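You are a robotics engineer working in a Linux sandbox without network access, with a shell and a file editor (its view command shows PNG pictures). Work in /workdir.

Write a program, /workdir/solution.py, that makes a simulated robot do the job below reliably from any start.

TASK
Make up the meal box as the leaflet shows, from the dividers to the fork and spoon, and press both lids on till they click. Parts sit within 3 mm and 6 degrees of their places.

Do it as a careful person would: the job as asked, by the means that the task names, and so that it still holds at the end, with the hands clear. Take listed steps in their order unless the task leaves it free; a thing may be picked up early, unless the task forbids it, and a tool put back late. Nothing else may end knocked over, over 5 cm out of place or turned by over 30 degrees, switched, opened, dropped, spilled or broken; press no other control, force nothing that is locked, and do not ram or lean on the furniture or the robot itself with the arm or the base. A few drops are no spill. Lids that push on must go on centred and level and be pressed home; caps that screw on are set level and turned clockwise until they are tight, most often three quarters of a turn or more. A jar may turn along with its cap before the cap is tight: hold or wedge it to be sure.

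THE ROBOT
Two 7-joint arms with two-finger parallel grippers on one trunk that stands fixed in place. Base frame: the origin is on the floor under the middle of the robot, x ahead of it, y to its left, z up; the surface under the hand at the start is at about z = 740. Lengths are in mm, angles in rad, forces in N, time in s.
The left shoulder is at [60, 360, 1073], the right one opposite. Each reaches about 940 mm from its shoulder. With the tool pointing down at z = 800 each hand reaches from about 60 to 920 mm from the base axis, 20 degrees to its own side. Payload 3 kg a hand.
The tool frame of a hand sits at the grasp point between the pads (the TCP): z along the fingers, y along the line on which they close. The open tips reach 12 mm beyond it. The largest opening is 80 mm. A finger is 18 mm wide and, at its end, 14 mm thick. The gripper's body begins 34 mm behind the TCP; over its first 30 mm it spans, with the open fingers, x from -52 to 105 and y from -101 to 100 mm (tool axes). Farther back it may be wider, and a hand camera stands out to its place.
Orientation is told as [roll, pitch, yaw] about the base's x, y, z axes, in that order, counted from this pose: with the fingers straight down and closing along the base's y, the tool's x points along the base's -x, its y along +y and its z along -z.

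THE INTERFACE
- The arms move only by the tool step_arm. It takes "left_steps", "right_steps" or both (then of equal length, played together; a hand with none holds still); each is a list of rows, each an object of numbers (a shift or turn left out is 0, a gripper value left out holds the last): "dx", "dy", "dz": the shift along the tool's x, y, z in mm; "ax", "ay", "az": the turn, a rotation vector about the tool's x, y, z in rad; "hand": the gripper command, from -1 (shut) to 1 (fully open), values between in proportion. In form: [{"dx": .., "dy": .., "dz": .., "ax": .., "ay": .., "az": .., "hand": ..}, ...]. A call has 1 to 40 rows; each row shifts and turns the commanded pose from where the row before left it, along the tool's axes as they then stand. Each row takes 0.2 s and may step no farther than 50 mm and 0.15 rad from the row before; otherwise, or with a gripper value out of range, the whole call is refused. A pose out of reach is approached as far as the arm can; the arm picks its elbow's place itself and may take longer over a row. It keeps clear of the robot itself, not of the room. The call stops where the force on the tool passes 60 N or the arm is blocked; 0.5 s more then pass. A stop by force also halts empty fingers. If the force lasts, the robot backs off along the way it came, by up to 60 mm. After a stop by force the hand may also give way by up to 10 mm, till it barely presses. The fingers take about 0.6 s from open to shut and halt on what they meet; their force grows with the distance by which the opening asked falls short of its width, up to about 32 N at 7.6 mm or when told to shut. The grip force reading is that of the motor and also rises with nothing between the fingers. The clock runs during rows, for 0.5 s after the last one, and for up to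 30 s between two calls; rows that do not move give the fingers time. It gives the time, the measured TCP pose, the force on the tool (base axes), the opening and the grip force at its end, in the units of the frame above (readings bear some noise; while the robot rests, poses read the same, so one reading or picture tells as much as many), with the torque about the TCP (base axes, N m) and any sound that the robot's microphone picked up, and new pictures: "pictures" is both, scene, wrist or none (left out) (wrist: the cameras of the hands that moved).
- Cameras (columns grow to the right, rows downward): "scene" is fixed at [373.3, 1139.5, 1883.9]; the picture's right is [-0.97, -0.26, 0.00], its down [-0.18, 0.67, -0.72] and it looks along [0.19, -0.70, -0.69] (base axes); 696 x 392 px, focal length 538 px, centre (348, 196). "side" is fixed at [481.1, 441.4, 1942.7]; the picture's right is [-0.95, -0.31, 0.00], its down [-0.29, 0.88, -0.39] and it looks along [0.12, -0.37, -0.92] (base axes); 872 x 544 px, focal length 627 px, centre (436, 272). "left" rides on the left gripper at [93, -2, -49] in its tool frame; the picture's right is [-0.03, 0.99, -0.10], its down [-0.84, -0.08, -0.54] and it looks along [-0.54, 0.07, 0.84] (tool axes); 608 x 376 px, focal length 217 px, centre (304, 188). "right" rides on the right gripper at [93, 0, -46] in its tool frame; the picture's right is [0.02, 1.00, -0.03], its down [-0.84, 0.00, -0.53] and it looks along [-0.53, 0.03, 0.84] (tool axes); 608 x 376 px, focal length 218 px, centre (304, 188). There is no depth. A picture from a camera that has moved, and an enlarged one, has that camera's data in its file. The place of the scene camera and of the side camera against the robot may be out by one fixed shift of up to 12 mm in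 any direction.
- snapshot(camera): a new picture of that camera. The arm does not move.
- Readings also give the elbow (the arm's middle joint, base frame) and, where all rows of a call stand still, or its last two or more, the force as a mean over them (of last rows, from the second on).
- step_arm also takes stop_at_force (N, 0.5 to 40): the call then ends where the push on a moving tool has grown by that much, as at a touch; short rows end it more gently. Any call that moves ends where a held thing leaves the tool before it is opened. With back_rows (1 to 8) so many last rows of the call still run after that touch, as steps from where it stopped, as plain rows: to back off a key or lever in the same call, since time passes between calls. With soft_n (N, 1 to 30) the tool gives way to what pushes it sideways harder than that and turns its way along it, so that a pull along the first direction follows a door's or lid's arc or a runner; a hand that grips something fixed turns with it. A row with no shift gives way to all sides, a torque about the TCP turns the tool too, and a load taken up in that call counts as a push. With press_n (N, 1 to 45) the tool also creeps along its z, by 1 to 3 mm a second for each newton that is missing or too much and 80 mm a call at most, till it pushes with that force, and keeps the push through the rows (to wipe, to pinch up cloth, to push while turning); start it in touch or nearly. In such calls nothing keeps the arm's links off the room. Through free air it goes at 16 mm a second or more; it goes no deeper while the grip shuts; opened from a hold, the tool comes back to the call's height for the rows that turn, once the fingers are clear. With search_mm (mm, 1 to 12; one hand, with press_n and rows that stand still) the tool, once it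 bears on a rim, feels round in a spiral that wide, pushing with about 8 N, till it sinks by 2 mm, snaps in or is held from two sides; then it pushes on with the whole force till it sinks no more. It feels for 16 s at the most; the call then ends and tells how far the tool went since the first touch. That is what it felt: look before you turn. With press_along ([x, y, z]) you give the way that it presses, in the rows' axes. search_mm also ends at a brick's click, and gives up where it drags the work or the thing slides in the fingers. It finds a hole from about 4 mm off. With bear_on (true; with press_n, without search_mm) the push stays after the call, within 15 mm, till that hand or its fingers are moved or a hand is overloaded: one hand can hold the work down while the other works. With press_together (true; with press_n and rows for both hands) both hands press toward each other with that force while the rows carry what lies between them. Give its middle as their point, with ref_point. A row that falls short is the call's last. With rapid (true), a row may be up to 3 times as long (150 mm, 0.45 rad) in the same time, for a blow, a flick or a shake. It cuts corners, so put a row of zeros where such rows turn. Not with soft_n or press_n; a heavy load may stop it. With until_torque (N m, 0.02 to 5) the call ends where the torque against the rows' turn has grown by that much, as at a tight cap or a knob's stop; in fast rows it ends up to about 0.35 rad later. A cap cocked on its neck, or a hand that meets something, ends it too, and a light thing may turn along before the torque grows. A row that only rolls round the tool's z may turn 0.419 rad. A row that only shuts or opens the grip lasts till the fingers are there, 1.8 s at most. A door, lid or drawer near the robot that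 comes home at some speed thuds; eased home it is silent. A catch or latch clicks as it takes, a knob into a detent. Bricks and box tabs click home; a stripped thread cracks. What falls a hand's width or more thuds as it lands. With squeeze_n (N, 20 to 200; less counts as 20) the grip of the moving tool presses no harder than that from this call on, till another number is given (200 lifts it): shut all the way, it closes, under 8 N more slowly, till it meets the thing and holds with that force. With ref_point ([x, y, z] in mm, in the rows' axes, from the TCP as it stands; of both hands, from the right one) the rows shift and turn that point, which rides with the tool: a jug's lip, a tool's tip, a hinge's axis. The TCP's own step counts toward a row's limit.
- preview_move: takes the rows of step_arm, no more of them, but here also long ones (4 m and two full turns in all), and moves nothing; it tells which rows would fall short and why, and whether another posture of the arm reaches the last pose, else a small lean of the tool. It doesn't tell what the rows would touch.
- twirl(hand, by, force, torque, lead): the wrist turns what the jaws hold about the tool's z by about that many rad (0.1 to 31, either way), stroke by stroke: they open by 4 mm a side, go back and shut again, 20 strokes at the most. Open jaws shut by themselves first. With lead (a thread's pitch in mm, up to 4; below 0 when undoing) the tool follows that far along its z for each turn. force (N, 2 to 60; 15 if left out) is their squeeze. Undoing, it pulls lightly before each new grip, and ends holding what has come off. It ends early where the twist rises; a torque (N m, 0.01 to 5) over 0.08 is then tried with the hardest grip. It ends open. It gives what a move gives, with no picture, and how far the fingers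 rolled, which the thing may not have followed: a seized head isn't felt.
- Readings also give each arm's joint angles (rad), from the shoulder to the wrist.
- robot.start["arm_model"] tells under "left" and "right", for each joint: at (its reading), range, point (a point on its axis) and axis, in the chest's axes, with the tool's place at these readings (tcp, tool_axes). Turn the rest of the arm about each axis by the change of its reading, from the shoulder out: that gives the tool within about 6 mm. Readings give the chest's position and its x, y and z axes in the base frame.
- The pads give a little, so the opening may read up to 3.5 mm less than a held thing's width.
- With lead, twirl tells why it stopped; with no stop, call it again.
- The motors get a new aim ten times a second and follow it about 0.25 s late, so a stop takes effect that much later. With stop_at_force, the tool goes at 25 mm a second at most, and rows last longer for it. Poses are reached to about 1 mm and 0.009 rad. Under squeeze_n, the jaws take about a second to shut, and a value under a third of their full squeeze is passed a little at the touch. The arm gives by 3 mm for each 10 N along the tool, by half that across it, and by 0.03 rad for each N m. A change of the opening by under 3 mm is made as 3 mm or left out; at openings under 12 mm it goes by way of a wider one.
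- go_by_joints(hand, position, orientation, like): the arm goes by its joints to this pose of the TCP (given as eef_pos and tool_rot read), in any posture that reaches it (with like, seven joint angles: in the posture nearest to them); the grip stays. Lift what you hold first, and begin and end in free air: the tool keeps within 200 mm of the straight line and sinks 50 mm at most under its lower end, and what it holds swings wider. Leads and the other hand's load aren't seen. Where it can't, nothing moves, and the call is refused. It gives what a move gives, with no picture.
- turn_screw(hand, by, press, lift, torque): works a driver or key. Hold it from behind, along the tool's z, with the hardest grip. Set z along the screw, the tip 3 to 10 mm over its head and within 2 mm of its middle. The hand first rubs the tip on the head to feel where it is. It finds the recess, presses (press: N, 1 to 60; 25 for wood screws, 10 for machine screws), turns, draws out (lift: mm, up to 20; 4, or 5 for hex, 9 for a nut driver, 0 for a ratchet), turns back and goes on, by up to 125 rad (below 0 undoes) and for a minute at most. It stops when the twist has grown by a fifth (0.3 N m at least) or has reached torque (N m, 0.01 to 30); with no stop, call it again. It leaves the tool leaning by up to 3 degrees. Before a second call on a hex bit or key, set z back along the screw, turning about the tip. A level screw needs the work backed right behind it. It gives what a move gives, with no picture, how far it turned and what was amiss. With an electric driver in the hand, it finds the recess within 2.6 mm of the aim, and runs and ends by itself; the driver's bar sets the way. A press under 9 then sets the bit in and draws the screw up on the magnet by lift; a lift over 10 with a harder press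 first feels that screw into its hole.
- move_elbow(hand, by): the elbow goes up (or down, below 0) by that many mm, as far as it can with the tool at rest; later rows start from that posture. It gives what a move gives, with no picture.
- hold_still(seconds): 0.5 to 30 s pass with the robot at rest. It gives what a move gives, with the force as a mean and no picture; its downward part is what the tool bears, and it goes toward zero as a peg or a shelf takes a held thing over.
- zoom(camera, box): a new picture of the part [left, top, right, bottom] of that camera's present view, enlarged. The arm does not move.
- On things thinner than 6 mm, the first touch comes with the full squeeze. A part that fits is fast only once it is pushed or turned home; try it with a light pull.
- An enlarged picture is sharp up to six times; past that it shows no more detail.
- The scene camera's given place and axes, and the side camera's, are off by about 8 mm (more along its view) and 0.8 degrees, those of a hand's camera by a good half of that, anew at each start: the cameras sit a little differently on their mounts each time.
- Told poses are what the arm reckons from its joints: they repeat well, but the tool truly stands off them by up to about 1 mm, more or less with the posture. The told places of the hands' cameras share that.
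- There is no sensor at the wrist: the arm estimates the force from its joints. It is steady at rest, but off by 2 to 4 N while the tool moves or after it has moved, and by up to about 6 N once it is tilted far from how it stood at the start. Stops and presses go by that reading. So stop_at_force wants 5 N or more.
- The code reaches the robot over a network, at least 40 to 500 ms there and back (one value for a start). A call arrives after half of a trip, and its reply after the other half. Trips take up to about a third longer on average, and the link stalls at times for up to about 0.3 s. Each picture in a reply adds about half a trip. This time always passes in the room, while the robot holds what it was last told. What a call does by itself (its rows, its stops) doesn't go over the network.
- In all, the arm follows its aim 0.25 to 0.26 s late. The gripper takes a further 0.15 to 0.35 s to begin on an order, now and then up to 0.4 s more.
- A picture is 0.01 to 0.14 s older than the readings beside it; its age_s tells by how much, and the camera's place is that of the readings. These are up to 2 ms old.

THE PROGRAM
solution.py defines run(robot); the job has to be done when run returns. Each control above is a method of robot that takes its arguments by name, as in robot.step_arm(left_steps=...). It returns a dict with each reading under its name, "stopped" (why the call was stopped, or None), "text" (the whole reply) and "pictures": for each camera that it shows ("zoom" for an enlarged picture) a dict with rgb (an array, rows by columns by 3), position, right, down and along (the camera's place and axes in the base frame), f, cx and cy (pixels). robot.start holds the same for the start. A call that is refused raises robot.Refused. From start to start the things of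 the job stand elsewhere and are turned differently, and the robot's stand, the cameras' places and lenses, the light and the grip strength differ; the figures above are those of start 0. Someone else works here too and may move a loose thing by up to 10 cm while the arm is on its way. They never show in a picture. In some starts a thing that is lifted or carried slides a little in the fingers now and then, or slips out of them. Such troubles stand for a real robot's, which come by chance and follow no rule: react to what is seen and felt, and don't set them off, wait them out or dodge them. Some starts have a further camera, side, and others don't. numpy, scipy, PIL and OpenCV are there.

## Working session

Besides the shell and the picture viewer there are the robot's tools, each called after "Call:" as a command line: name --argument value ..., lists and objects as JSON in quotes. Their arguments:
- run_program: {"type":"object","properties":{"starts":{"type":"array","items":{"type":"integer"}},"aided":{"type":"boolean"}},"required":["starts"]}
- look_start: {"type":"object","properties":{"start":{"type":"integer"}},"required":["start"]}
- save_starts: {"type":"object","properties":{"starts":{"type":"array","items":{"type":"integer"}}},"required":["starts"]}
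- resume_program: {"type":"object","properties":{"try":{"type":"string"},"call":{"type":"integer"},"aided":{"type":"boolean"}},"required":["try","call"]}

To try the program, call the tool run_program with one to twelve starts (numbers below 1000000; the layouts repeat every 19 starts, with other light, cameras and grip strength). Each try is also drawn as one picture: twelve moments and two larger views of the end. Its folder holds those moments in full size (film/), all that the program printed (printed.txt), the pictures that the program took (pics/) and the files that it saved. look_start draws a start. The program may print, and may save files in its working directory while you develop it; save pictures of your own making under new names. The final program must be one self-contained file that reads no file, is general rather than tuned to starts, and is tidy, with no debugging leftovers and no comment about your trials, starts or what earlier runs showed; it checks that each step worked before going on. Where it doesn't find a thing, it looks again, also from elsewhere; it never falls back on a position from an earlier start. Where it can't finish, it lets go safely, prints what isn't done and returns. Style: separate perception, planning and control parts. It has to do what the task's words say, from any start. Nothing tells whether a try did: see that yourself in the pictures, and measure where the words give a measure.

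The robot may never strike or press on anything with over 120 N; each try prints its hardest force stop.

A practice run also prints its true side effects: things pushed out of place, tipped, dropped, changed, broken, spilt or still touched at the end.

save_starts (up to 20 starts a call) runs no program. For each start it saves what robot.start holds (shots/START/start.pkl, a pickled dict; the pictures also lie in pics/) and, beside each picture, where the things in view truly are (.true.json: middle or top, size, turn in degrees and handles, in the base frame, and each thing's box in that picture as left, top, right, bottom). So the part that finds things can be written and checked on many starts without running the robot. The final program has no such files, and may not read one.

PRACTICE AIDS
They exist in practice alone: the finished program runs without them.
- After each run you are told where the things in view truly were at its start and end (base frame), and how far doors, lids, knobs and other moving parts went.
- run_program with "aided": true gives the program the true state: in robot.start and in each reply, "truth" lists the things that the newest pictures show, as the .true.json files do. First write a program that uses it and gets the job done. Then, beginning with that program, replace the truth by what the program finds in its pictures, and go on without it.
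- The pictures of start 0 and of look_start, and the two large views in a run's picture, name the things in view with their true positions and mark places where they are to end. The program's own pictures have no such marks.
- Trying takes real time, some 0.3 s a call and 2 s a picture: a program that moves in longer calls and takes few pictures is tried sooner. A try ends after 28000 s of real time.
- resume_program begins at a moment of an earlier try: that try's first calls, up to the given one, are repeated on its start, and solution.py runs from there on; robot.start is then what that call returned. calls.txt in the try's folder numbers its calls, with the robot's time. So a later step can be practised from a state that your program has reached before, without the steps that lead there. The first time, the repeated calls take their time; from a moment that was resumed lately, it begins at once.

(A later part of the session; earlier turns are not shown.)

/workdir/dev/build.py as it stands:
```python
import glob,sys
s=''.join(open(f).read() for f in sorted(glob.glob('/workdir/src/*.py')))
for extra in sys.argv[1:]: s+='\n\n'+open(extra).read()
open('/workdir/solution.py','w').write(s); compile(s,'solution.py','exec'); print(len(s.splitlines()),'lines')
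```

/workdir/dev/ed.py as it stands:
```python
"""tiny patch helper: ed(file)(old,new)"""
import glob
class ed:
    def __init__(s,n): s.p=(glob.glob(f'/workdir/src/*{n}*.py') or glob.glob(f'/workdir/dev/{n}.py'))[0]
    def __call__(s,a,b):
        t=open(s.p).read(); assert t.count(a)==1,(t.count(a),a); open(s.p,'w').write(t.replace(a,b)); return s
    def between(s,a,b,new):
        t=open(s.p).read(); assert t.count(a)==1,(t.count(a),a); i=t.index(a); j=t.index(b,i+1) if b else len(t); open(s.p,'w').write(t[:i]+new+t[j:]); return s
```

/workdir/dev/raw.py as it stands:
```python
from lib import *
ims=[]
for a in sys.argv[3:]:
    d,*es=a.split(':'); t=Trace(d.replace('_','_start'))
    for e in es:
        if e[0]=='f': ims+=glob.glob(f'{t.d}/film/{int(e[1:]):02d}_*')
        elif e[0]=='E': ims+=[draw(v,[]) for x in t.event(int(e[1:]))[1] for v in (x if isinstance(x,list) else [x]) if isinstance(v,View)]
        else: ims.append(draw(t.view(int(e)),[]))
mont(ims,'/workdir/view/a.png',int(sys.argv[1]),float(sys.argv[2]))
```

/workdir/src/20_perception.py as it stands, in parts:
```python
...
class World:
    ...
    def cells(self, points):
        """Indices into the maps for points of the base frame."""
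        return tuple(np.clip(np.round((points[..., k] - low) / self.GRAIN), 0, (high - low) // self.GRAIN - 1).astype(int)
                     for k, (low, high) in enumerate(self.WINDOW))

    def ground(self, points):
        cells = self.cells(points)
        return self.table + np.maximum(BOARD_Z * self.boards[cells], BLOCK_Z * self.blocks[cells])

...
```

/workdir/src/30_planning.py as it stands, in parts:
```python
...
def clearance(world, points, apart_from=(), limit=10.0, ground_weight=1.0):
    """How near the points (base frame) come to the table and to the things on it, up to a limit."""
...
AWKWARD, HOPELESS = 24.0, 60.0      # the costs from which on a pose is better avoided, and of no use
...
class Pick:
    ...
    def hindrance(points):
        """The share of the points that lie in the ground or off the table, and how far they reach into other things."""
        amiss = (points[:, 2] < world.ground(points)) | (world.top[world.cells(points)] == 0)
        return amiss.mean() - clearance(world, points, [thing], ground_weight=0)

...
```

Call:
run_program --starts '[51,52,54,59,19,61,62,64,65,66,71,78]' --aided true

```text
start 51: the program ran to its end; ended at 1062 s after 522 calls; force stops 0; side effects: none; picture: runs/031_start51/film.png
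truly, at the start (base frame, mm): meal box middle [760.0, -25.0, 760.0], turned 108.0 degrees; long divider middle [890.0, 308.0, 767.0], turned 77.0 degrees; short divider middle [833.0, 210.0, 767.0], turned 93.0 degrees; short divider middle [764.0, 213.0, 767.0], turned 94.0 degrees; rice tub middle [614.0, 254.0, 777.0], turned 101.0 degrees; stew tub middle [563.0, 146.0, 777.0], turned 119.0 degrees; sauce pot middle [777.0, 368.0, 771.0], turned 123.0 degrees; takeaway fork middle [625.0, -358.0, 769.0], turned 94.0 degrees; takeaway spoon middle [568.0, -301.0, 761.0], turned 103.0 degrees; sauce pot lid middle [674.0, 436.0, 750.0], turned 86.0 degrees; meal box lid middle [834.0, -297.0, 783.0], turned 48.0 degrees; meal lid board middle [705.0, -349.0, 753.0], turned -84.0 degrees; divider board middle [723.0, 258.0, 753.0], turned -86.0 degrees
truly, at the end (base frame, mm): meal box middle [687.0, -43.0, 760.0], turned 108.0 degrees; long divider middle [704.0, -38.0, 761.0], turned -72.0 degrees; short divider middle [661.0, -85.0, 761.0], turned -162.0 degrees; short divider middle [642.0, -25.0, 761.0], turned -162.0 degrees; rice tub middle [671.0, -120.0, 771.0], turned 108.0 degrees; stew tub middle [629.0, 9.0, 771.0], turned 108.0 degrees; sauce pot middle [649.0, -55.0, 766.0], turned 67.0 degrees; takeaway fork middle [722.0, -32.0, 754.0], turned 108.0 degrees; takeaway spoon middle [756.0, -21.0, 754.0], turned 108.0 degrees; sauce pot lid middle [649.0, -55.0, 785.0], turned 36.0 degrees; meal box lid middle [687.0, -43.0, 799.0], turned 108.0 degrees; meal lid board middle [707.0, -349.0, 753.0], turned -84.0 degrees; divider board middle [725.0, 254.0, 753.0], turned -87.0 degrees
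the long divider slipped out of the fingers.
the long divider had to be slid clear first.
the long divider does not go into its seat.
END f[0.2 0.6] s[0.4 -0.2] true [-0.4 0.8] [-0.4 0.4] clicks 2 slides [1, 1]
END t 1062.2 calls 522 views 174 cpu 122

start 52: the program ran to its end; ended at 822 s after 443 calls; force stops 0; side effects: none; picture: runs/031_start52/film.png
truly, at the start (base frame, mm): meal box middle [780.0, -85.0, 745.0], turned -3.0 degrees; long divider middle [887.0, 297.0, 752.0], turned 93.0 degrees; short divider middle [842.0, 251.0, 752.0], turned 93.0 degrees; short divider middle [775.0, 262.0, 752.0], turned 81.0 degrees; rice tub middle [615.0, 377.0, 761.0], turned -136.0 degrees; stew tub middle [657.0, 148.0, 757.0], turned 82.0 degrees; sauce pot middle [810.0, 372.0, 756.0], turned -103.0 degrees; takeaway fork middle [723.0, -374.0, 753.0], turned -82.0 degrees; takeaway spoon middle [638.0, -444.0, 742.0], turned -71.0 degrees; sauce pot lid middle [689.0, 365.0, 746.0], turned 52.0 degrees; meal box lid middle [926.0, -394.0, 767.0], turned -180.0 degrees; meal lid board middle [802.0, -375.0, 739.0], turned -85.0 degrees; divider board middle [758.0, 290.0, 739.0], turned -87.0 degrees
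truly, at the end (base frame, mm): meal box middle [706.0, -27.0, 745.0], turned 7.0 degrees; long divider middle [708.0, -43.0, 747.0], turned 7.0 degrees; short divider middle [729.0, 11.0, 747.0], turned 97.0 degrees; short divider middle [673.0, 3.0, 747.0], turned -83.0 degrees; rice tub middle [640.0, -1.0, 756.0], turned -173.0 degrees; stew tub middle [761.0, 15.0, 756.0], turned 7.0 degrees; sauce pot middle [701.0, 7.0, 751.0], turned -97.0 degrees; takeaway fork middle [709.0, -61.0, 741.0], turned 7.0 degrees; takeaway spoon middle [714.0, -91.0, 740.0], turned 7.0 degrees; sauce pot lid middle [701.0, 7.0, 768.0], turned 44.0 degrees; meal box lid middle [706.0, -27.0, 782.0], turned -173.0 degrees; divider board middle [758.0, 290.0, 739.0], turned -87.0 degrees; meal lid board middle [797.0, -377.0, 739.0], turned -85.0 degrees
END f[-0.3 -0.8] s[-0.3 0.6] true [-1.2 -0.7] [0.1 0.5] clicks 2 slides [1, 4]
END t 822.1 calls 443 views 144 cpu 88

start 54: the program ran to its end; ended at 759 s after 415 calls; force stops 0; side effects: none; picture: runs/031_start54/film.png
truly, at the start (base frame, mm): meal box middle [800.0, 33.0, 750.0], turned 12.0 degrees; long divider middle [790.0, 357.0, 757.0], turned 17.0 degrees; short divider middle [807.0, 277.0, 757.0], turned 99.0 degrees; short divider middle [736.0, 259.0, 757.0], turned 103.0 degrees; rice tub middle [620.0, 192.0, 767.0], turned 15.0 degrees; stew tub middle [601.0, 303.0, 767.0], turned 91.0 degrees; sauce pot middle [601.0, 369.0, 762.0], turned 76.0 degrees; takeaway fork middle [677.0, -229.0, 760.0], turned -103.0 degrees; takeaway spoon middle [568.0, -200.0, 741.0], turned -105.0 degrees; sauce pot lid middle [520.0, 444.0, 741.0], turned -30.0 degrees; meal box lid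 middle [840.0, -320.0, 774.0], turned -52.0 degrees; meal lid board middle [750.0, -245.0, 744.0], turned -103.0 degrees; divider board middle [710.0, 311.0, 743.0], turned -81.0 degrees
truly, at the end (base frame, mm): meal box middle [710.0, 21.0, 750.0], turned 2.0 degrees; long divider middle [711.0, 4.0, 752.0], turned 2.0 degrees; short divider middle [741.0, 61.0, 752.0], turned 92.0 degrees; short divider middle [677.0, 59.0, 752.0], turned 92.0 degrees; rice tub middle [642.0, 57.0, 762.0], turned 2.0 degrees; stew tub middle [776.0, 61.0, 762.0], turned 2.0 degrees; sauce pot middle [708.0, 60.0, 757.0], turned 80.0 degrees; takeaway fork middle [711.0, -16.0, 745.0], turned 2.0 degrees; takeaway spoon middle [712.0, -51.0, 745.0], turned 1.0 degrees; sauce pot lid middle [708.0, 60.0, 775.0], turned -10.0 degrees; meal box lid middle [710.0, 21.0, 790.0], turned 2.0 degrees; divider board middle [710.0, 311.0, 743.0], turned -81.0 degrees; meal lid board middle [750.0, -245.0, 744.0], turned -103.0 degrees
END f[-0. 0.1] s[0.1 -0.6] true [-0.3 0.1] [-0.5 0.1] clicks 2 slides [1, 1]
END t 759.4 calls 415 views 139 cpu 102

start 59: the program ran to its end; ended at 827 s after 422 calls; force stops 0; side effects: none; picture: runs/031_start59/film.png
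truly, at the start (base frame, mm): meal box middle [812.0, 187.0, 763.0], turned 63.0 degrees; long divider middle [709.0, 565.0, 770.0], turned -57.0 degrees; short divider middle [755.0, 416.0, 770.0], turned 100.0 degrees; short divider middle [704.0, 407.0, 770.0], turned 100.0 degrees; rice tub middle [564.0, 361.0, 780.0], turned -63.0 degrees; stew tub middle [525.0, 473.0, 780.0], turned -145.0 degrees; sauce pot middle [651.0, 461.0, 774.0], turned -159.0 degrees; takeaway fork middle [702.0, -159.0, 768.0], turned 116.0 degrees; takeaway spoon middle [618.0, -259.0, 757.0], turned 139.0 degrees; sauce pot lid middle [595.0, 621.0, 754.0], turned -11.0 degrees; meal box lid middle [900.0, -120.0, 787.0], turned 3.0 degrees; divider board middle [660.0, 447.0, 756.0], turned -80.0 degrees; meal lid board middle [762.0, -151.0, 756.0], turned -77.0 degrees
truly, at the end (base frame, mm): meal box middle [667.0, 118.0, 763.0], turned 33.0 degrees; long divider middle [676.0, 103.0, 765.0], turned 33.0 degrees; short divider middle [621.0, 133.0, 765.0], turned 123.0 degrees; short divider middle [673.0, 165.0, 765.0], turned 123.0 degrees; rice tub middle [591.0, 115.0, 774.0], turned -148.0 degrees; stew tub middle [702.0, 184.0, 774.0], turned -148.0 degrees; sauce pot middle [647.0, 150.0, 769.0], turned -139.0 degrees; takeaway fork middle [685.0, 87.0, 758.0], turned 33.0 degrees; takeaway spoon middle [705.0, 58.0, 758.0], turned 33.0 degrees; sauce pot lid middle [647.0, 150.0, 787.0], turned -9.0 degrees; meal box lid middle [667.0, 118.0, 801.0], turned 33.0 degrees; divider board middle [659.0, 446.0, 756.0], turned -80.0 degrees
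the spoon had to be slid clear first.
the spoon is not where it was.
END f[-0.7 0.3] s[0.3 -0.1] true [-1.8 0.5] [-0.8 -0.5] clicks 2 slides [1, 1]
END t 827.2 calls 422 views 142 cpu 111

start 19: the program ran to its end; ended at 847 s after 442 calls; force stops 0; side effects: none; picture: runs/031_start19/film.png
truly, at the start (base frame, mm): meal box middle [696.0, -69.0, 755.0], turned -15.0 degrees; long divider middle [902.0, 164.0, 761.0], turned -99.0 degrees; short divider middle [837.0, 213.0, 761.0], turned 77.0 degrees; short divider middle [786.0, 215.0, 761.0], turned 98.0 degrees; rice tub middle [700.0, 271.0, 771.0], turned -153.0 degrees; stew tub middle [655.0, 162.0, 771.0], turned 42.0 degrees; sauce pot middle [774.0, 347.0, 766.0], turned 79.0 degrees; takeaway fork middle [652.0, -330.0, 764.0], turned -87.0 degrees; takeaway spoon middle [538.0, -353.0, 745.0], turned -97.0 degrees; sauce pot lid middle [660.0, 409.0, 752.0], turned -114.0 degrees; meal box lid middle [782.0, -345.0, 778.0], turned 98.0 degrees; divider board middle [781.0, 260.0, 748.0], turned -99.0 degrees; meal lid board middle [709.0, -332.0, 749.0], turned -96.0 degrees
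truly, at the end (base frame, mm): meal box middle [679.0, -10.0, 755.0], turned -5.0 degrees; long divider middle [678.0, -27.0, 756.0], turned -5.0 degrees; short divider middle [653.0, 28.0, 756.0], turned -95.0 degrees; short divider middle [711.0, 23.0, 756.0], turned 85.0 degrees; rice tub middle [620.0, 32.0, 766.0], turned 175.0 degrees; stew tub middle [745.0, 21.0, 766.0], turned -5.0 degrees; sauce pot middle [682.0, 26.0, 761.0], turned 75.0 degrees; takeaway fork middle [676.0, -44.0, 749.0], turned -5.0 degrees; takeaway spoon middle [672.0, -77.0, 749.0], turned -5.0 degrees; sauce pot lid middle [682.0, 26.0, 778.0], turned -125.0 degrees; meal box lid middle [679.0, -10.0, 792.0], turned 175.0 degrees; meal lid board middle [709.0, -332.0, 749.0], turned -96.0 degrees; divider board middle [781.0, 260.0, 748.0], turned -99.0 degrees
the pot lid is not where it was.
END f[-0.3 0.6] s[-0.1 -0.1] true [-0. 0.8] [-1.1 0.5] clicks 2 slides [1, 2]
END t 846.5 calls 442 views 151 cpu 94

start 61: the program ran to its end; ended at 853 s after 416 calls; force stops 0; side effects: none; picture: runs/031_start61/film.png
truly, at the start (base frame, mm): meal box middle [790.0, 76.0, 755.0], turned -121.0 degrees; long divider middle [863.0, 360.0, 752.0], turned 98.0 degrees; short divider middle [764.0, 389.0, 761.0], turned 113.0 degrees; short divider middle [725.0, 370.0, 761.0], turned 119.0 degrees; rice tub middle [561.0, 265.0, 769.0], turned -85.0 degrees; stew tub middle [565.0, 367.0, 769.0], turned 87.0 degrees; sauce pot middle [679.0, 483.0, 765.0], turned -92.0 degrees; takeaway fork middle [693.0, -247.0, 765.0], turned 95.0 degrees; takeaway spoon middle [638.0, -366.0, 757.0], turned 101.0 degrees; sauce pot lid middle [576.0, 445.0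, 755.0], turned -43.0 degrees; meal box lid middle [871.0, -330.0, 774.0], turned -157.0 degrees; meal lid board middle [763.0, -250.0, 750.0], turned -86.0 degrees; divider board middle [668.0, 388.0, 749.0], turned -71.0 degrees
truly, at the end (base frame, mm): meal box middle [724.0, 64.0, 755.0], turned -122.0 degrees; long divider middle [711.0, 72.0, 756.0], turned -122.0 degrees; short divider middle [738.0, 24.0, 756.0], turned 148.0 degrees; short divider middle [766.0, 70.0, 756.0], turned 148.0 degrees; rice tub middle [783.0, 96.0, 765.0], turned -121.0 degrees; stew tub middle [722.0, -3.0, 765.0], turned 59.0 degrees; sauce pot middle [752.0, 47.0, 760.0], turned -51.0 degrees; takeaway fork middle [697.0, 81.0, 750.0], turned -121.0 degrees; takeaway spoon middle [670.0, 98.0, 750.0], turned -121.0 degrees; sauce pot lid middle [752.0, 47.0, 776.0], turned -13.0 degrees; meal box lid middle [724.0, 64.0, 789.0], turned -122.0 degrees; divider board middle [668.0, 388.0, 749.0], turned -71.0 degrees; meal lid board middle [763.0, -250.0, 750.0], turned -86.0 degrees
END f[0.2 0.7] s[0.1 -0.8] true [-0.1 0.3] [-0.2 -1.2] clicks 2 slides [1, 1]
END t 852.5 calls 416 views 135 cpu 94

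start 62: the program ran to its end; ended at 743 s after 407 calls; force stops 0; side effects: none; picture: runs/031_start62/film.png
truly, at the start (base frame, mm): meal box middle [807.0, -132.0, 752.0], turned 144.0 degrees; long divider middle [915.0, 180.0, 758.0], turned 52.0 degrees; short divider middle [814.0, 93.0, 758.0], turned 83.0 degrees; short divider middle [752.0, 115.0, 758.0], turned 94.0 degrees; rice tub middle [618.0, 182.0, 768.0], turned 139.0 degrees; stew tub middle [630.0, 64.0, 768.0], turned -171.0 degrees; sauce pot middle [616.0, 277.0, 763.0], turned -87.0 degrees; takeaway fork middle [646.0, -435.0, 759.0], turned 84.0 degrees; takeaway spoon middle [569.0, -327.0, 745.0], turned 51.0 degrees; sauce pot lid middle [777.0, 322.0, 743.0], turned -179.0 degrees; meal box lid middle [793.0, -394.0, 774.0], turned -13.0 degrees; divider board middle [749.0, 154.0, 745.0], turned -98.0 degrees; meal lid board middle [715.0, -442.0, 745.0], turned -96.0 degrees
truly, at the end (base frame, mm): meal box middle [671.0, -113.0, 752.0], turned 94.0 degrees; long divider middle [687.0, -111.0, 753.0], turned -86.0 degrees; short divider middle [632.0, -85.0, 753.0], turned 4.0 degrees; short divider middle [636.0, -145.0, 753.0], turned -176.0 degrees; rice tub middle [639.0, -179.0, 763.0], turned 94.0 degrees; stew tub middle [630.0, -52.0, 763.0], turned -86.0 degrees; sauce pot middle [634.0, -115.0, 758.0], turned -157.0 degrees; takeaway fork middle [707.0, -111.0, 746.0], turned 94.0 degrees; takeaway spoon middle [741.0, -108.0, 746.0], turned 94.0 degrees; sauce pot lid middle [634.0, -115.0, 775.0], turned 113.0 degrees; meal box lid middle [671.0, -113.0, 789.0], turned 94.0 degrees; meal lid board middle [720.0, -446.0, 745.0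], turned -96.0 degrees
END f[-0.3 -0.3] s[0.2 -0.7] true [-0.5 -0.6] [0.1 -1.3] clicks 2 slides [1, 1]
END t 743.4 calls 407 views 135 cpu 90

start 64: the program ran to its end; ended at 723 s after 421 calls; force stops 0; side effects: none; picture: runs/031_start64/film.png
truly, at the start (base frame, mm): meal box middle [782.0, -23.0, 755.0], turned 98.0 degrees; long divider middle [864.0, 280.0, 760.0], turned 6.0 degrees; short divider middle [793.0, 208.0, 761.0], turned 107.0 degrees; short divider middle [733.0, 183.0, 761.0], turned 104.0 degrees; rice tub middle [649.0, 116.0, 770.0], turned -78.0 degrees; stew tub middle [615.0, 199.0, 770.0], turned -70.0 degrees; sauce pot middle [778.0, 361.0, 766.0], turned 10.0 degrees; takeaway fork middle [653.0, -300.0, 765.0], turned 88.0 degrees; takeaway spoon middle [617.0, -405.0, 756.0], turned -84.0 degrees; sauce pot lid middle [554.0, 265.0, 755.0], turned -28.0 degrees; meal box lid middle [842.0, -297.0, 777.0], turned 91.0 degrees; meal lid board middle [728.0, -300.0, 750.0], turned -83.0 degrees; divider board middle [705.0, 226.0, 749.0], turned -73.0 degrees
truly, at the end (base frame, mm): meal box middle [690.0, -42.0, 755.0], turned 98.0 degrees; long divider middle [705.0, -40.0, 757.0], turned -82.0 degrees; short divider middle [652.0, -19.0, 757.0], turned -172.0 degrees; short divider middle [661.0, -74.0, 757.0], turned -172.0 degrees; rice tub middle [664.0, -107.0, 766.0], turned -82.0 degrees; stew tub middle [648.0, 12.0, 766.0], turned -82.0 degrees; sauce pot middle [655.0, -46.0, 761.0], turned -57.0 degrees; takeaway fork middle [722.0, -38.0, 750.0], turned 98.0 degrees; takeaway spoon middle [754.0, -34.0, 750.0], turned 98.0 degrees; sauce pot lid middle [655.0, -46.0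, 777.0], turned -81.0 degrees; meal box lid middle [690.0, -42.0, 790.0], turned -82.0 degrees; meal lid board middle [728.0, -300.0, 750.0], turned -83.0 degrees; divider board middle [705.0, 226.0, 749.0], turned -73.0 degrees
END f[-0.5 0.9] s[-0.8 -0.4] true [-0.5 0.6] [-1. -0.7] clicks 2 slides [1, 1]
END t 722.5 calls 421 views 139 cpu 88

start 65: the program ran to its end; ended at 807 s after 435 calls; force stops 0; side effects: none; picture: runs/031_start65/film.png
truly, at the start (base frame, mm): meal box middle [799.0, -57.0, 752.0], turned -95.0 degrees; long divider middle [859.0, 241.0, 759.0], turned 94.0 degrees; short divider middle [793.0, 176.0, 759.0], turned 95.0 degrees; short divider middle [735.0, 195.0, 759.0], turned 86.0 degrees; rice tub middle [580.0, 117.0, 769.0], turned 177.0 degrees; stew tub middle [674.0, 179.0, 769.0], turned 1.0 degrees; sauce pot middle [566.0, 267.0, 764.0], turned 5.0 degrees; takeaway fork middle [662.0, -349.0, 758.0], turned 103.0 degrees; takeaway spoon middle [601.0, -301.0, 757.0], turned 98.0 degrees; sauce pot lid middle [668.0, 388.0, 742.0], turned -131.0 degrees; meal box lid middle [860.0, -294.0, 774.0], turned 3.0 degrees; meal lid board middle [735.0, -341.0, 744.0], turned -89.0 degrees
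truly, at the end (base frame, mm): meal box middle [674.0, -58.0, 752.0], turned 5.0 degrees; long divider middle [675.0, -75.0, 753.0], turned -175.0 degrees; short divider middle [639.0, -21.0, 753.0], turned 95.0 degrees; short divider middle [702.0, -17.0, 753.0], turned -85.0 degrees; rice tub middle [602.0, -24.0, 764.0], turned -175.0 degrees; stew tub middle [739.0, -13.0, 764.0], turned 5.0 degrees; sauce pot middle [670.0, -19.0, 758.0], turned 10.0 degrees; takeaway fork middle [676.0, -94.0, 746.0], turned 5.0 degrees; takeaway spoon middle [679.0, -130.0, 746.0], turned 5.0 degrees; sauce pot lid middle [670.0, -19.0, 777.0], turned -50.0 degrees; meal box lid middle [674.0, -58.0, 792.0], turned 5.0 degrees; meal lid board middle [735.0, -341.0, 744.0], turned -89.0 degrees; divider board middle [714.0, 231.0, 745.0], turned -86.0 degrees
the sauce pot is not where it was.
END f[-0.7 0.8] s[-0.9 0. ] true [-1.1 1.6] [-1.3 1. ] clicks 2 slides [1, 1]
END t 806.8 calls 435 views 145 cpu 98

start 66: the program ran to its end; ended at 769 s after 406 calls; force stops 0; side effects: none; picture: runs/031_start66/film.png
truly, at the start (base frame, mm): meal box middle [769.0, -125.0, 763.0], turned 131.0 degrees; long divider middle [898.0, 174.0, 769.0], turned 82.0 degrees; short divider middle [853.0, 111.0, 769.0], turned 85.0 degrees; short divider middle [791.0, 142.0, 769.0], turned 82.0 degrees; rice tub middle [719.0, 184.0, 779.0], turned -147.0 degrees; stew tub middle [594.0, 77.0, 777.0], turned 43.0 degrees; sauce pot middle [809.0, 339.0, 765.0], turned 44.0 degrees; takeaway fork middle [581.0, -406.0, 771.0], turned -89.0 degrees; takeaway spoon middle [511.0, -401.0, 767.0], turned 70.0 degrees; sauce pot lid middle [725.0, 359.0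, 754.0], turned -30.0 degrees; meal box lid middle [724.0, -472.0, 786.0], turned -19.0 degrees; meal lid board middle [651.0, -415.0, 756.0], turned -91.0 degrees
truly, at the end (base frame, mm): meal box middle [710.0, -104.0, 763.0], turned 62.0 degrees; long divider middle [725.0, -112.0, 764.0], turned 62.0 degrees; short divider middle [663.0, -113.0, 764.0], turned 152.0 degrees; short divider middle [692.0, -61.0, 764.0], turned 152.0 degrees; rice tub middle [647.0, -143.0, 774.0], turned -118.0 degrees; stew tub middle [708.0, -30.0, 774.0], turned 62.0 degrees; sauce pot middle [678.0, -87.0, 769.0], turned 30.0 degrees; takeaway fork middle [742.0, -121.0, 758.0], turned 62.0 degrees; takeaway spoon middle [771.0, -136.0, 758.0], turned 62.0 degrees; sauce pot lid middle [678.0, -87.0, 787.0], turned -44.0 degrees; meal box lid middle [710.0, -104.0, 801.0], turned 62.0 degrees; meal lid board middle [651.0, -415.0, 756.0], turned -91.0 degrees
END f[0.3 -0.8] s[1.4 -0.1] true [0. -0.7] [0.4 0.2] clicks 2 slides [1, 1]
END t 769.2 calls 406 views 134 cpu 81

start 71: the program ran to its end; ended at 879 s after 436 calls; force stops 0; side effects: none; picture: runs/031_start71/film.png
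truly, at the start (base frame, mm): meal box middle [780.0, -85.0, 745.0], turned -3.0 degrees; long divider middle [888.0, 296.0, 752.0], turned 93.0 degrees; short divider middle [842.0, 251.0, 752.0], turned 93.0 degrees; short divider middle [775.0, 261.0, 752.0], turned 81.0 degrees; rice tub middle [615.0, 377.0, 761.0], turned -136.0 degrees; stew tub middle [657.0, 146.0, 757.0], turned 82.0 degrees; sauce pot middle [810.0, 372.0, 756.0], turned -103.0 degrees; takeaway fork middle [722.0, -374.0, 753.0], turned -82.0 degrees; takeaway spoon middle [639.0, -442.0, 742.0], turned -72.0 degrees; sauce pot lid middle [689.0, 365.0, 746.0], turned 52.0 degrees; meal box lid middle [926.0, -394.0, 767.0], turned -180.0 degrees; divider board middle [759.0, 290.0, 739.0], turned -87.0 degrees
truly, at the end (base frame, mm): meal box middle [694.0, -56.0, 745.0], turned -4.0 degrees; long divider middle [693.0, -72.0, 747.0], turned -4.0 degrees; short divider middle [725.0, -24.0, 747.0], turned 87.0 degrees; short divider middle [669.0, -21.0, 747.0], turned -93.0 degrees; rice tub middle [637.0, -17.0, 756.0], turned 176.0 degrees; stew tub middle [757.0, -26.0, 756.0], turned 176.0 degrees; sauce pot middle [695.0, -21.0, 751.0], turned -105.0 degrees; takeaway fork middle [691.0, -90.0, 741.0], turned -4.0 degrees; takeaway spoon middle [689.0, -121.0, 740.0], turned -3.0 degrees; sauce pot lid middle [695.0, -21.0, 768.0], turned 51.0 degrees; meal box lid middle [694.0, -56.0, 781.0], turned 176.0 degrees; divider board middle [759.0, 290.0, 739.0], turned -87.0 degrees; meal lid board middle [812.0, -373.0, 739.0], turned -84.0 degrees
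the box is not where it was.
the fingers did not close on the spoon.
END f[-0.9 -0.5] s[-0.7 -0.1] true [-0.6 -0.7] [-0.5 -0.2] clicks 2 slides [1, 1]
END t 878.8 calls 436 views 147 cpu 106

start 78: the simulator could not run this start; take another
```

```bash
cd /workdir; cp -r src src_031; ls runs/031_start78 2>&1 | head; f(){ grep -v "missing\|clings" runs/031_start$1/trace.txt | cut -c1-175; }; n=$(f 51 | grep -n "take long" | head -1 | cut -d: -f1); f 51 | sed -n "$n,\$p" | head -90
```

```text
ls: cannot access 'runs/031_start78': No such file or directory
#62 take long divider[890.2 309.3 765.1]
   pick left [-53.5 3.2 27. ] z[0.0, -0.14, -0.99] open 21 cost 10.1
   #68 l stop_8 z778.6 F[1 0 -1] g21.0 
   #69 l squee200 z778.6 F[1 0 -1] g2.5 
#70 put left
   #71 l z812.5 F[2 -1 1] g0.0 stopped in row 1 (left hand): the held thing left the tool; the commanded pose is now the measured one 
Trying again: the long divider slipped out of the fingers.
#72 search long divider[888.7 310. 790.7]
  E20 identify ['long divider[888.7 310. 790.7]'] -> long divider[898. 306.9 755. ] | 
  E21 refind long divider[898. 306.9 755. ] -> True d[1.3 8.1 -20.7 101.6 -2.3 -13.6] | 
  E22 measure long divider[898. 307.7 754. ] -> True d[0.9 -1.8 -0.1 -4. -0.1 0.3] | long :94/184,90/213
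#82 take long divider[898. 307.7 754. ]
   
#82 slide long divider[898. 307.7 754. ]
   #86 l stop_8 z786.7 F[0 1 3] g0.0 
   #87 l stop_8 z774.2 F[0 0 3] g0.0 
   lowered to -4.0 [1.4 -0. 3.7 0. -0.2 -0.3]
   #89 l stop_15 z771.7 F[-1 2 3] g0.0 
Trying again: the long divider had to be slid clear first.
  E24 measure long divider[898.3 300. 754.6] -> True d[6.5 1.6 -2.5 1.4 1.1 0.1] | long :94/224,90/236
#95 take long divider[898.3 300. 754.6]
   pick left [-31.6 15.3 13.2] z[0.0, -0.92, 0.39] open 23 cost 10.1
   #100 l stop_8 z774.1 F[1 2 4] g22.7 
   #101 l squee200 z774.2 F[0 2 4] g9.5 
#102 hand_over left
  E26 measure_load long divider(held) -> True d[-0. -1.2 3. -2. -0. -0. ] | long :92/226,97/175
   #109 r stop_8 z1029.4 F[1 2 1] g18.8 
   #110 r squee200 z1029.5 F[1 2 2] g2.5 
   #111 l squee200 z1012.1 F[1 -2 0] g21.6 
   JOINTS left [-2.6 0.4 2.3 2.6 -0.4 0.9 0.1] [-0.3 -0.3 0.1 2.6 0. 0.8 -0.2]
#115 put right
  E27 measure_load long divider(held) -> True d[1.5 -0.1 -1.8 0.3 -2.7 0.2] | long :65/57,65/92,89/139,95/139
  E28 match_up long divider(held) box[681.7 -45.5 758.7] -> d[0.2 -0. -1.3 0.2 -0.2 0.1] d[0. 0. 0. 0. 0. 0.] | long :87/101,83/155,94/168,94/148 box:75/209,81/199,100/269,100
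   #123 r stop_8 z810.0 F[0 1 1] g2.5 
   #124 r stop_8 z805.7 F[-2 1 2] g2.5 
   lowered to 32.2 [1.7 -0.2 -32.2 0.2 0. -0.3]
   #125 r stop_8 z779.9 F[-2 1 5] g2.5 
   lowered to 6.4 [0.5 -0.2 -6.4 -0.2 0.6 -0.1]
  E29 measure_load long divider(held) -> True d[-1.4 0.1 4.6 -0.1 4. -0.1] | long :76/94,78/148,99/174,100/152
  E30 match_up long divider(held) box[681.8 -45.3 758.7] -> d[0.4 -0. -1.4 0.2 -0.4 0.1] d[0. 0. 0. 0. 0. -0.] | long :84/97,85/151,96/172,94/150 box:75/206,82/196,100/267,100
   #132 r stop_8 z811.9 F[-1 0 2] g2.5 
   #133 r stop_8 z805.9 F[0 -1 2] g2.5 
   lowered to 32.2 [-0.2 0.4 -32.2 0. -0.3 0. ]
   #134 r stop_8 z780.0 F[-2 0 7] g2.5 
   lowered to 6.3 [0.7 0.8 -6.3 -0.2 0.9 0.1]
  E31 measure_load long divider(held) -> True d[-2.5 0.1 8.1 -0.2 6.8 -0.1] | long :37/46,38/72,80/147,94/145
  E32 match_up long divider(held) box[681.7 -45.3 758.7] -> d[0.2 0. -0.5 0.1 -0.5 0.1] d[0. 0. 0. 0. 0. -0.] | long :80/85,86/127,87/167,89/160 box:75/204,81/190,100/269,100/
  E33 measure_load long divider(held) -> True d[-0.2 -0. 0.5 -0.2 0.5 -0.1] | long :57/46,51/67,80/146,90/148
  E34 match_up long divider(held) box[681.7 -45.4 758.7] -> d[0.2 0. -0.8 0.2 -0.5 0.1] d[0. 0. 0. 0. 0. -0.] | long :86/80,86/129,86/169,89/158 box:76/201,79/180,100/287,100/
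   #146 r stop_8 z810.0 F[0 1 0] g2.5 
   #147 r stop_8 z804.7 F[0 1 0] g2.5 
   lowered to 32.3 [-4.6 -0.1 -32. 0. 0.1 -0.1]
   #148 r stop_8 z801.6 F[0 2 1] g2.5 touch 
   lowered to 29.2 [-3.8 0.5 -29. -0.1 -0.5 0.1]
Trying again: the long divider does not go into its seat.
#151 put right
  E35 measure_load long divider(held) -> True d[-0.3 -0. 0.8 -0.3 0.6 -0.1] | long :51/45,53/68,82/148,92/144
  E36 match_up long divider(held) box[681.8 -45.4 758.7] -> d[0.2 0. -0.7 0.2 -0.5 0.1] d[-0. -0. 0. 0. 0. -0.] | long :88/82,90/125,88/170,89/161 box:76/202,80/191,100/278,10
   #161 r stop_8 z810.3 F[-3 2 1] g2.5 
   #162 r stop_8 z804.5 F[-2 1 1] g2.5 
   lowered to 32.1 [-4.1 -0.8 -31.8 0. 0.1 0.1]
   #163 r stop_8 z779.8 F[-2 0 2] g2.5 touch 
   lowered to 7.4 [-0.7 -0.1 -7.3 -0.2 0.5 -0. ]
  E37 measure_load long divider(held) -> True d[-2.3 0.1 7.8 -0. 8.1 -0.1] | long :36/77,35/113,99/181,99/178
  E38 match_up long divider(held) box[682.2 -44.9 758.7] -> d[-0. 0. -0.1 0. 0.1 -0. ] d[0. -0. 0. 0. 0. 0.] | long :29/73,30/115,99/181,99/178 box:76/202,79/188,100/243,100/2
  E39 measure_load long divider(held) -> True d[0.1 -0. 0.1 -0. -0.2 -0. ] | long :50/76,54/122,99/181,98/181
  E40 match_up long divider(held) box[681.5 -45.6 758.7] -> d[-0. 0. -0.1 0. 0.2 -0. ] d[0. 0. 0. 0. -0. -0.] | long :42/76,45/118,100/180,99/179 box:74/190,77/163,93/281,91/2
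   #175 r stop_8 z810.9 F[-2 1 2] g2.5 
   #176 r stop_8 z804.0 F[-2 1 1] g2.5 
   lowered to 31.6 [-8.2 0.4 -30.5 0.2 0.2 0.1]
   #177 r stop_8 z775.9 F[-1 1 1] g2.5 
   #178 r stop_8 z773.4 F[0 1 4] g2.5 
   lowered to 1.0 [-0.1 0.3 -1. -0.3 0.3 -0. ]
   #179 r squee200 z771.4 F[-1 1 -1] g16.5 
  E42 measure box[684.8 -42.9 758.7] -> True d[1.6 -4. 0. -0. 0. 0.2] | box:95/340,96/278
  E43 measure long divider[701.7 -38.3 761. ] -> True d[1.5 -3.7 -1.7 -0.5 -0.1 -0.3] | long :92/137,81/166
MISFIT long divider [-0.9 0.6 0.6] [0.3 -0.2 0.1]
  E44 measure short divider[832.9 204.2 764.8] -> True d[-6. 0.1 -3.4 0.3 0.1 -0.7] | short:75/207,100/210
#193 take short divider[832.9 204.2 764.8]
   pick left [0. 1.5 26.2] z[-0.0, -0.07, -1.0] open 18 cost 1.9
   #197 l stop_8 z777.8 F[0 0 1] g18.2 
   #198 l squee200 z777.9 F[0 0 1] g2.5 
#199 put left
  E46 measure_load short divider(held) -> True d[-0.3 0.6 -3.8 1.2 -0. -0.1] | short:100/43,100/87,96/48,73/62
  E47 match_up short divider(held) box[683.8 -43.3 758.7] -> d[1.6 -0.2 0.6 -0.5 0.1 -0.1] d[0. 0. 0. 0. 0. -0.] | short:98/43,100/86,90/51,94/64 box:94/200,100/117,89/298,95/
   #207 l stop_8 z814.2 F[1 1 1] g2.5 
   #208 l stop_8 z807.9 F[0 2 0] g2.5 
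   lowered to 32.0 [0.3 0.5 -32. -0.3 -0.2 -0. ]
   #209 l stop_8 z778.6 F[0 0 1] g2.5 
   #210 l stop_8 z776.1 F[-1 -1 4] g2.5 
```

```bash
cd /workdir; f(){ grep -v "clings" runs/031_start$1/trace.txt | cut -c1-175; }; n=$(f 59 | grep -n "take spoon" | head -1 | cut -d: -f1); f 59 | sed -n "$((n-1)),\$p" | head -22; echo ======; n=$(f 71 | grep -n "the box is not" | head -1 | cut -d: -f1); f 71 | sed -n "$((n-4)),\$p" | head -10; echo ...;  n=$(f 71 | grep -n "take spoon" | head -1 | cut -d: -f1); f 71 | sed -n "$((n-1)),\$p" | head -16; cd dev; python3 raw.py 3 0.8 031_59:E{75,77}
```

```text
  E75 measure spoon[618. -258.6 756.1] -> True d[0.8 -0.2 -0.9 -1.3 -0.4 -0.2] | spoon:97/230,96/160
#313 take spoon[618. -258.6 756.1]
   pick right [-31.1 0. 16.6] z[0.15, 0.0, -0.99] open 24 cost 24.3
#313 slide spoon[618. -258.6 756.1]
  E76 missing spoon[618. -258.6 756.1] -> d[0. 0. 0. -0. -0. 0.] | spoon:97/30
   #318 r stop_8 z779.2 F[-1 2 1] g0.0 
   #319 r stop_8 z768.0 F[0 2 2] g0.0 
   lowered to -3.3 [-0.5 0.3 3.3 0.2 0.4 -0.1]
   #321 r stop_15 z764.6 F[0 2 -1] g0.0 
   #322 r stop_15 z764.8 F[-1 2 -3] g0.0 
Trying again: the spoon had to be slid clear first.
  E77 measure spoon[637.4 -331.1 756.1] -> False d[0. 0. 0. -0. -0. 0.] | spoon:9/163,22/153
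Trying again: the spoon is not where it was.
#328 search spoon[637.4 -331.1 756.1]
  E78 identify ['spoon[637.4 -331.1 756.1]'] -> spoon[625.9 -297.4 755.8] | 
  E79 refind spoon[625.9 -297.4 755.8] -> True d[31.1 -17.4 0.9 2.7 -1.5 -1.2] | 
  E80 measure spoon[625.6 -297.1 754.4] -> True d[0.5 -0.3 -1.3 -2.7 -0.2 -0.1] | spoon:98/206,93/159
#338 take spoon[625.6 -297.1 754.4]
   pick right [6.2 2.2 18.8] z[0.0, -0.15, -0.99] open 26 cost 9.6
  E81 missing spoon[625.6 -297.1 754.4] -> d[0. 0. 0. 0. -0. 0.] | spoon:85/133
   #342 r stop_8 z767.0 F[-1 0 -2] g25.6 
   #343 r squee200 z767.5 F[0 0 0] g7.3 
======
  E14 measure box[779.5 -85.1 745.4] -> True d[-0.5 0.2 -0. -0. 0. 0. ] | box:100/333,94/313
#39 take box[779.5 -85.1 745.4]
   pick right [0. -84.6 20.1] z[0.0, 0.0, -1.0] open 15 cost 0.0
  E15 missing box[779.5 -85.1 745.4] -> ['box[779.5 -85.1 745.4]'] d[0. 0. 0. -0. 0. -0.] | box:6/209
Trying again: the box is not where it was.
#44 search box[779.5 -85.1 745.4]
  E16 refind_box -> True | 
  E17 refind box[871.3 -66.2 745.4] -> True d[90.6 24.2 -0. 0. 0. -0.2] | 
  E18 measure box[871.4 -66.5 745.4] -> True d[0. -0.3 -0. -0. 0. 0.1] | box:94/293,89/310
#54 take box[871.4 -66.5 745.4]
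...
  E80 measure spoon[639. -442.6 741.4] -> True d[0.5 -0.5 -0.2 -0.6 0.3 0.1] | spoon:100/225,94/171
#338 take spoon[639. -442.6 741.4]
   pick right [-21. -2. 17.4] z[-0.15, 0.15, -0.98] open 28 cost 11.2
  E81 missing spoon[639. -442.6 741.4] -> d[0. 0. 0. 0. -0. -0.] | spoon:93/94
   #343 r stop_8 z750.4 F[0 -1 0] g27.6 
   #344 r squee200 z752.9 F[0 -2 4] g0.9 
   #345 r squee200 z752.9 F[1 -2 0] g28.1 
Trying again: the fingers did not close on the spoon.
  E82 measure spoon[628.6 -446.6 736.4] -> True d[-0.1 -11.3 -4.9 -1. 3.6 -10.3] | spoon:98/248,84/135
#350 take spoon[628.6 -446.6 736.4]
   pick right [5.7 -2.3 19.4] z[0.15, 0.15, -0.98] open 25 cost 14.0
  E83 missing spoon[628.6 -446.6 736.4] -> d[0. 0. 0. -0. -0. -0.] | spoon:99/101
   #354 r stop_8 z749.9 F[1 -1 1] g25.3 
   #355 r squee200 z749.8 F[1 -1 1] g7.6 
#356 put right
  E84 measure_load spoon(held) -> True d[-0.4 0. 1. 0.1 -0. -0.1] | spoon:67/42,54/112,98/86,99/116
```

```bash
cd /workdir; ls runs/031_start71 runs/031_start71/film | head -40; du -sh runs; df -h . | tail -1; cd dev; python3 - <<'EOF'
from ed import ed
e=ed('planning')
e('AWKWARD, HOPELESS = 24.0, 60.0','AWKWARD, HOPELESS = 30.0, 60.0')
e.between('''        """The share of the points that lie in the ground''','''    for distance, heading in itertools.product((15''','''        """The shares of the points that lie in the ground and off the table, and how far they reach into other things."""
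        return np.array([np.mean(points[:, 2] < world.ground(points)), np.mean(world.top[world.cells(points)] == 0),
                         -clearance(world, points, [thing], ground_weight=0)])

''')
e('''        passable = (hindrance(skin + share * way) < hindrance(skin) + 0.01 for share in np.linspace(1, 8 / distance, 6))
        if distance / 10 < best_cost and all(passable):
''','''        growths = (hindrance(skin + share * way) - hindrance(skin) for share in np.linspace(1, 8 / distance, 6))
        if distance / 10 < best_cost and all(growth.max() < 0.01 for growth in growths):
''')
EOF
cd ..; python3 dev/build.py dev/trace.py
```

```text
runs/031_start71:
calls.txt
film
film.png
pics
printed.txt
solution.py
trace.pkl
trace.txt

runs/031_start71/film:
00_0s.png
01_37s.png
02_79s.png
03_140s.png
04_182s.png
05_232s.png
06_296s.png
07_367s.png
08_458s.png
09_600s.png
10_745s.png
11_879s.png
6.0G	runs
/dev/vda        252G  7.8G   74G  10% /
2429 lines
```

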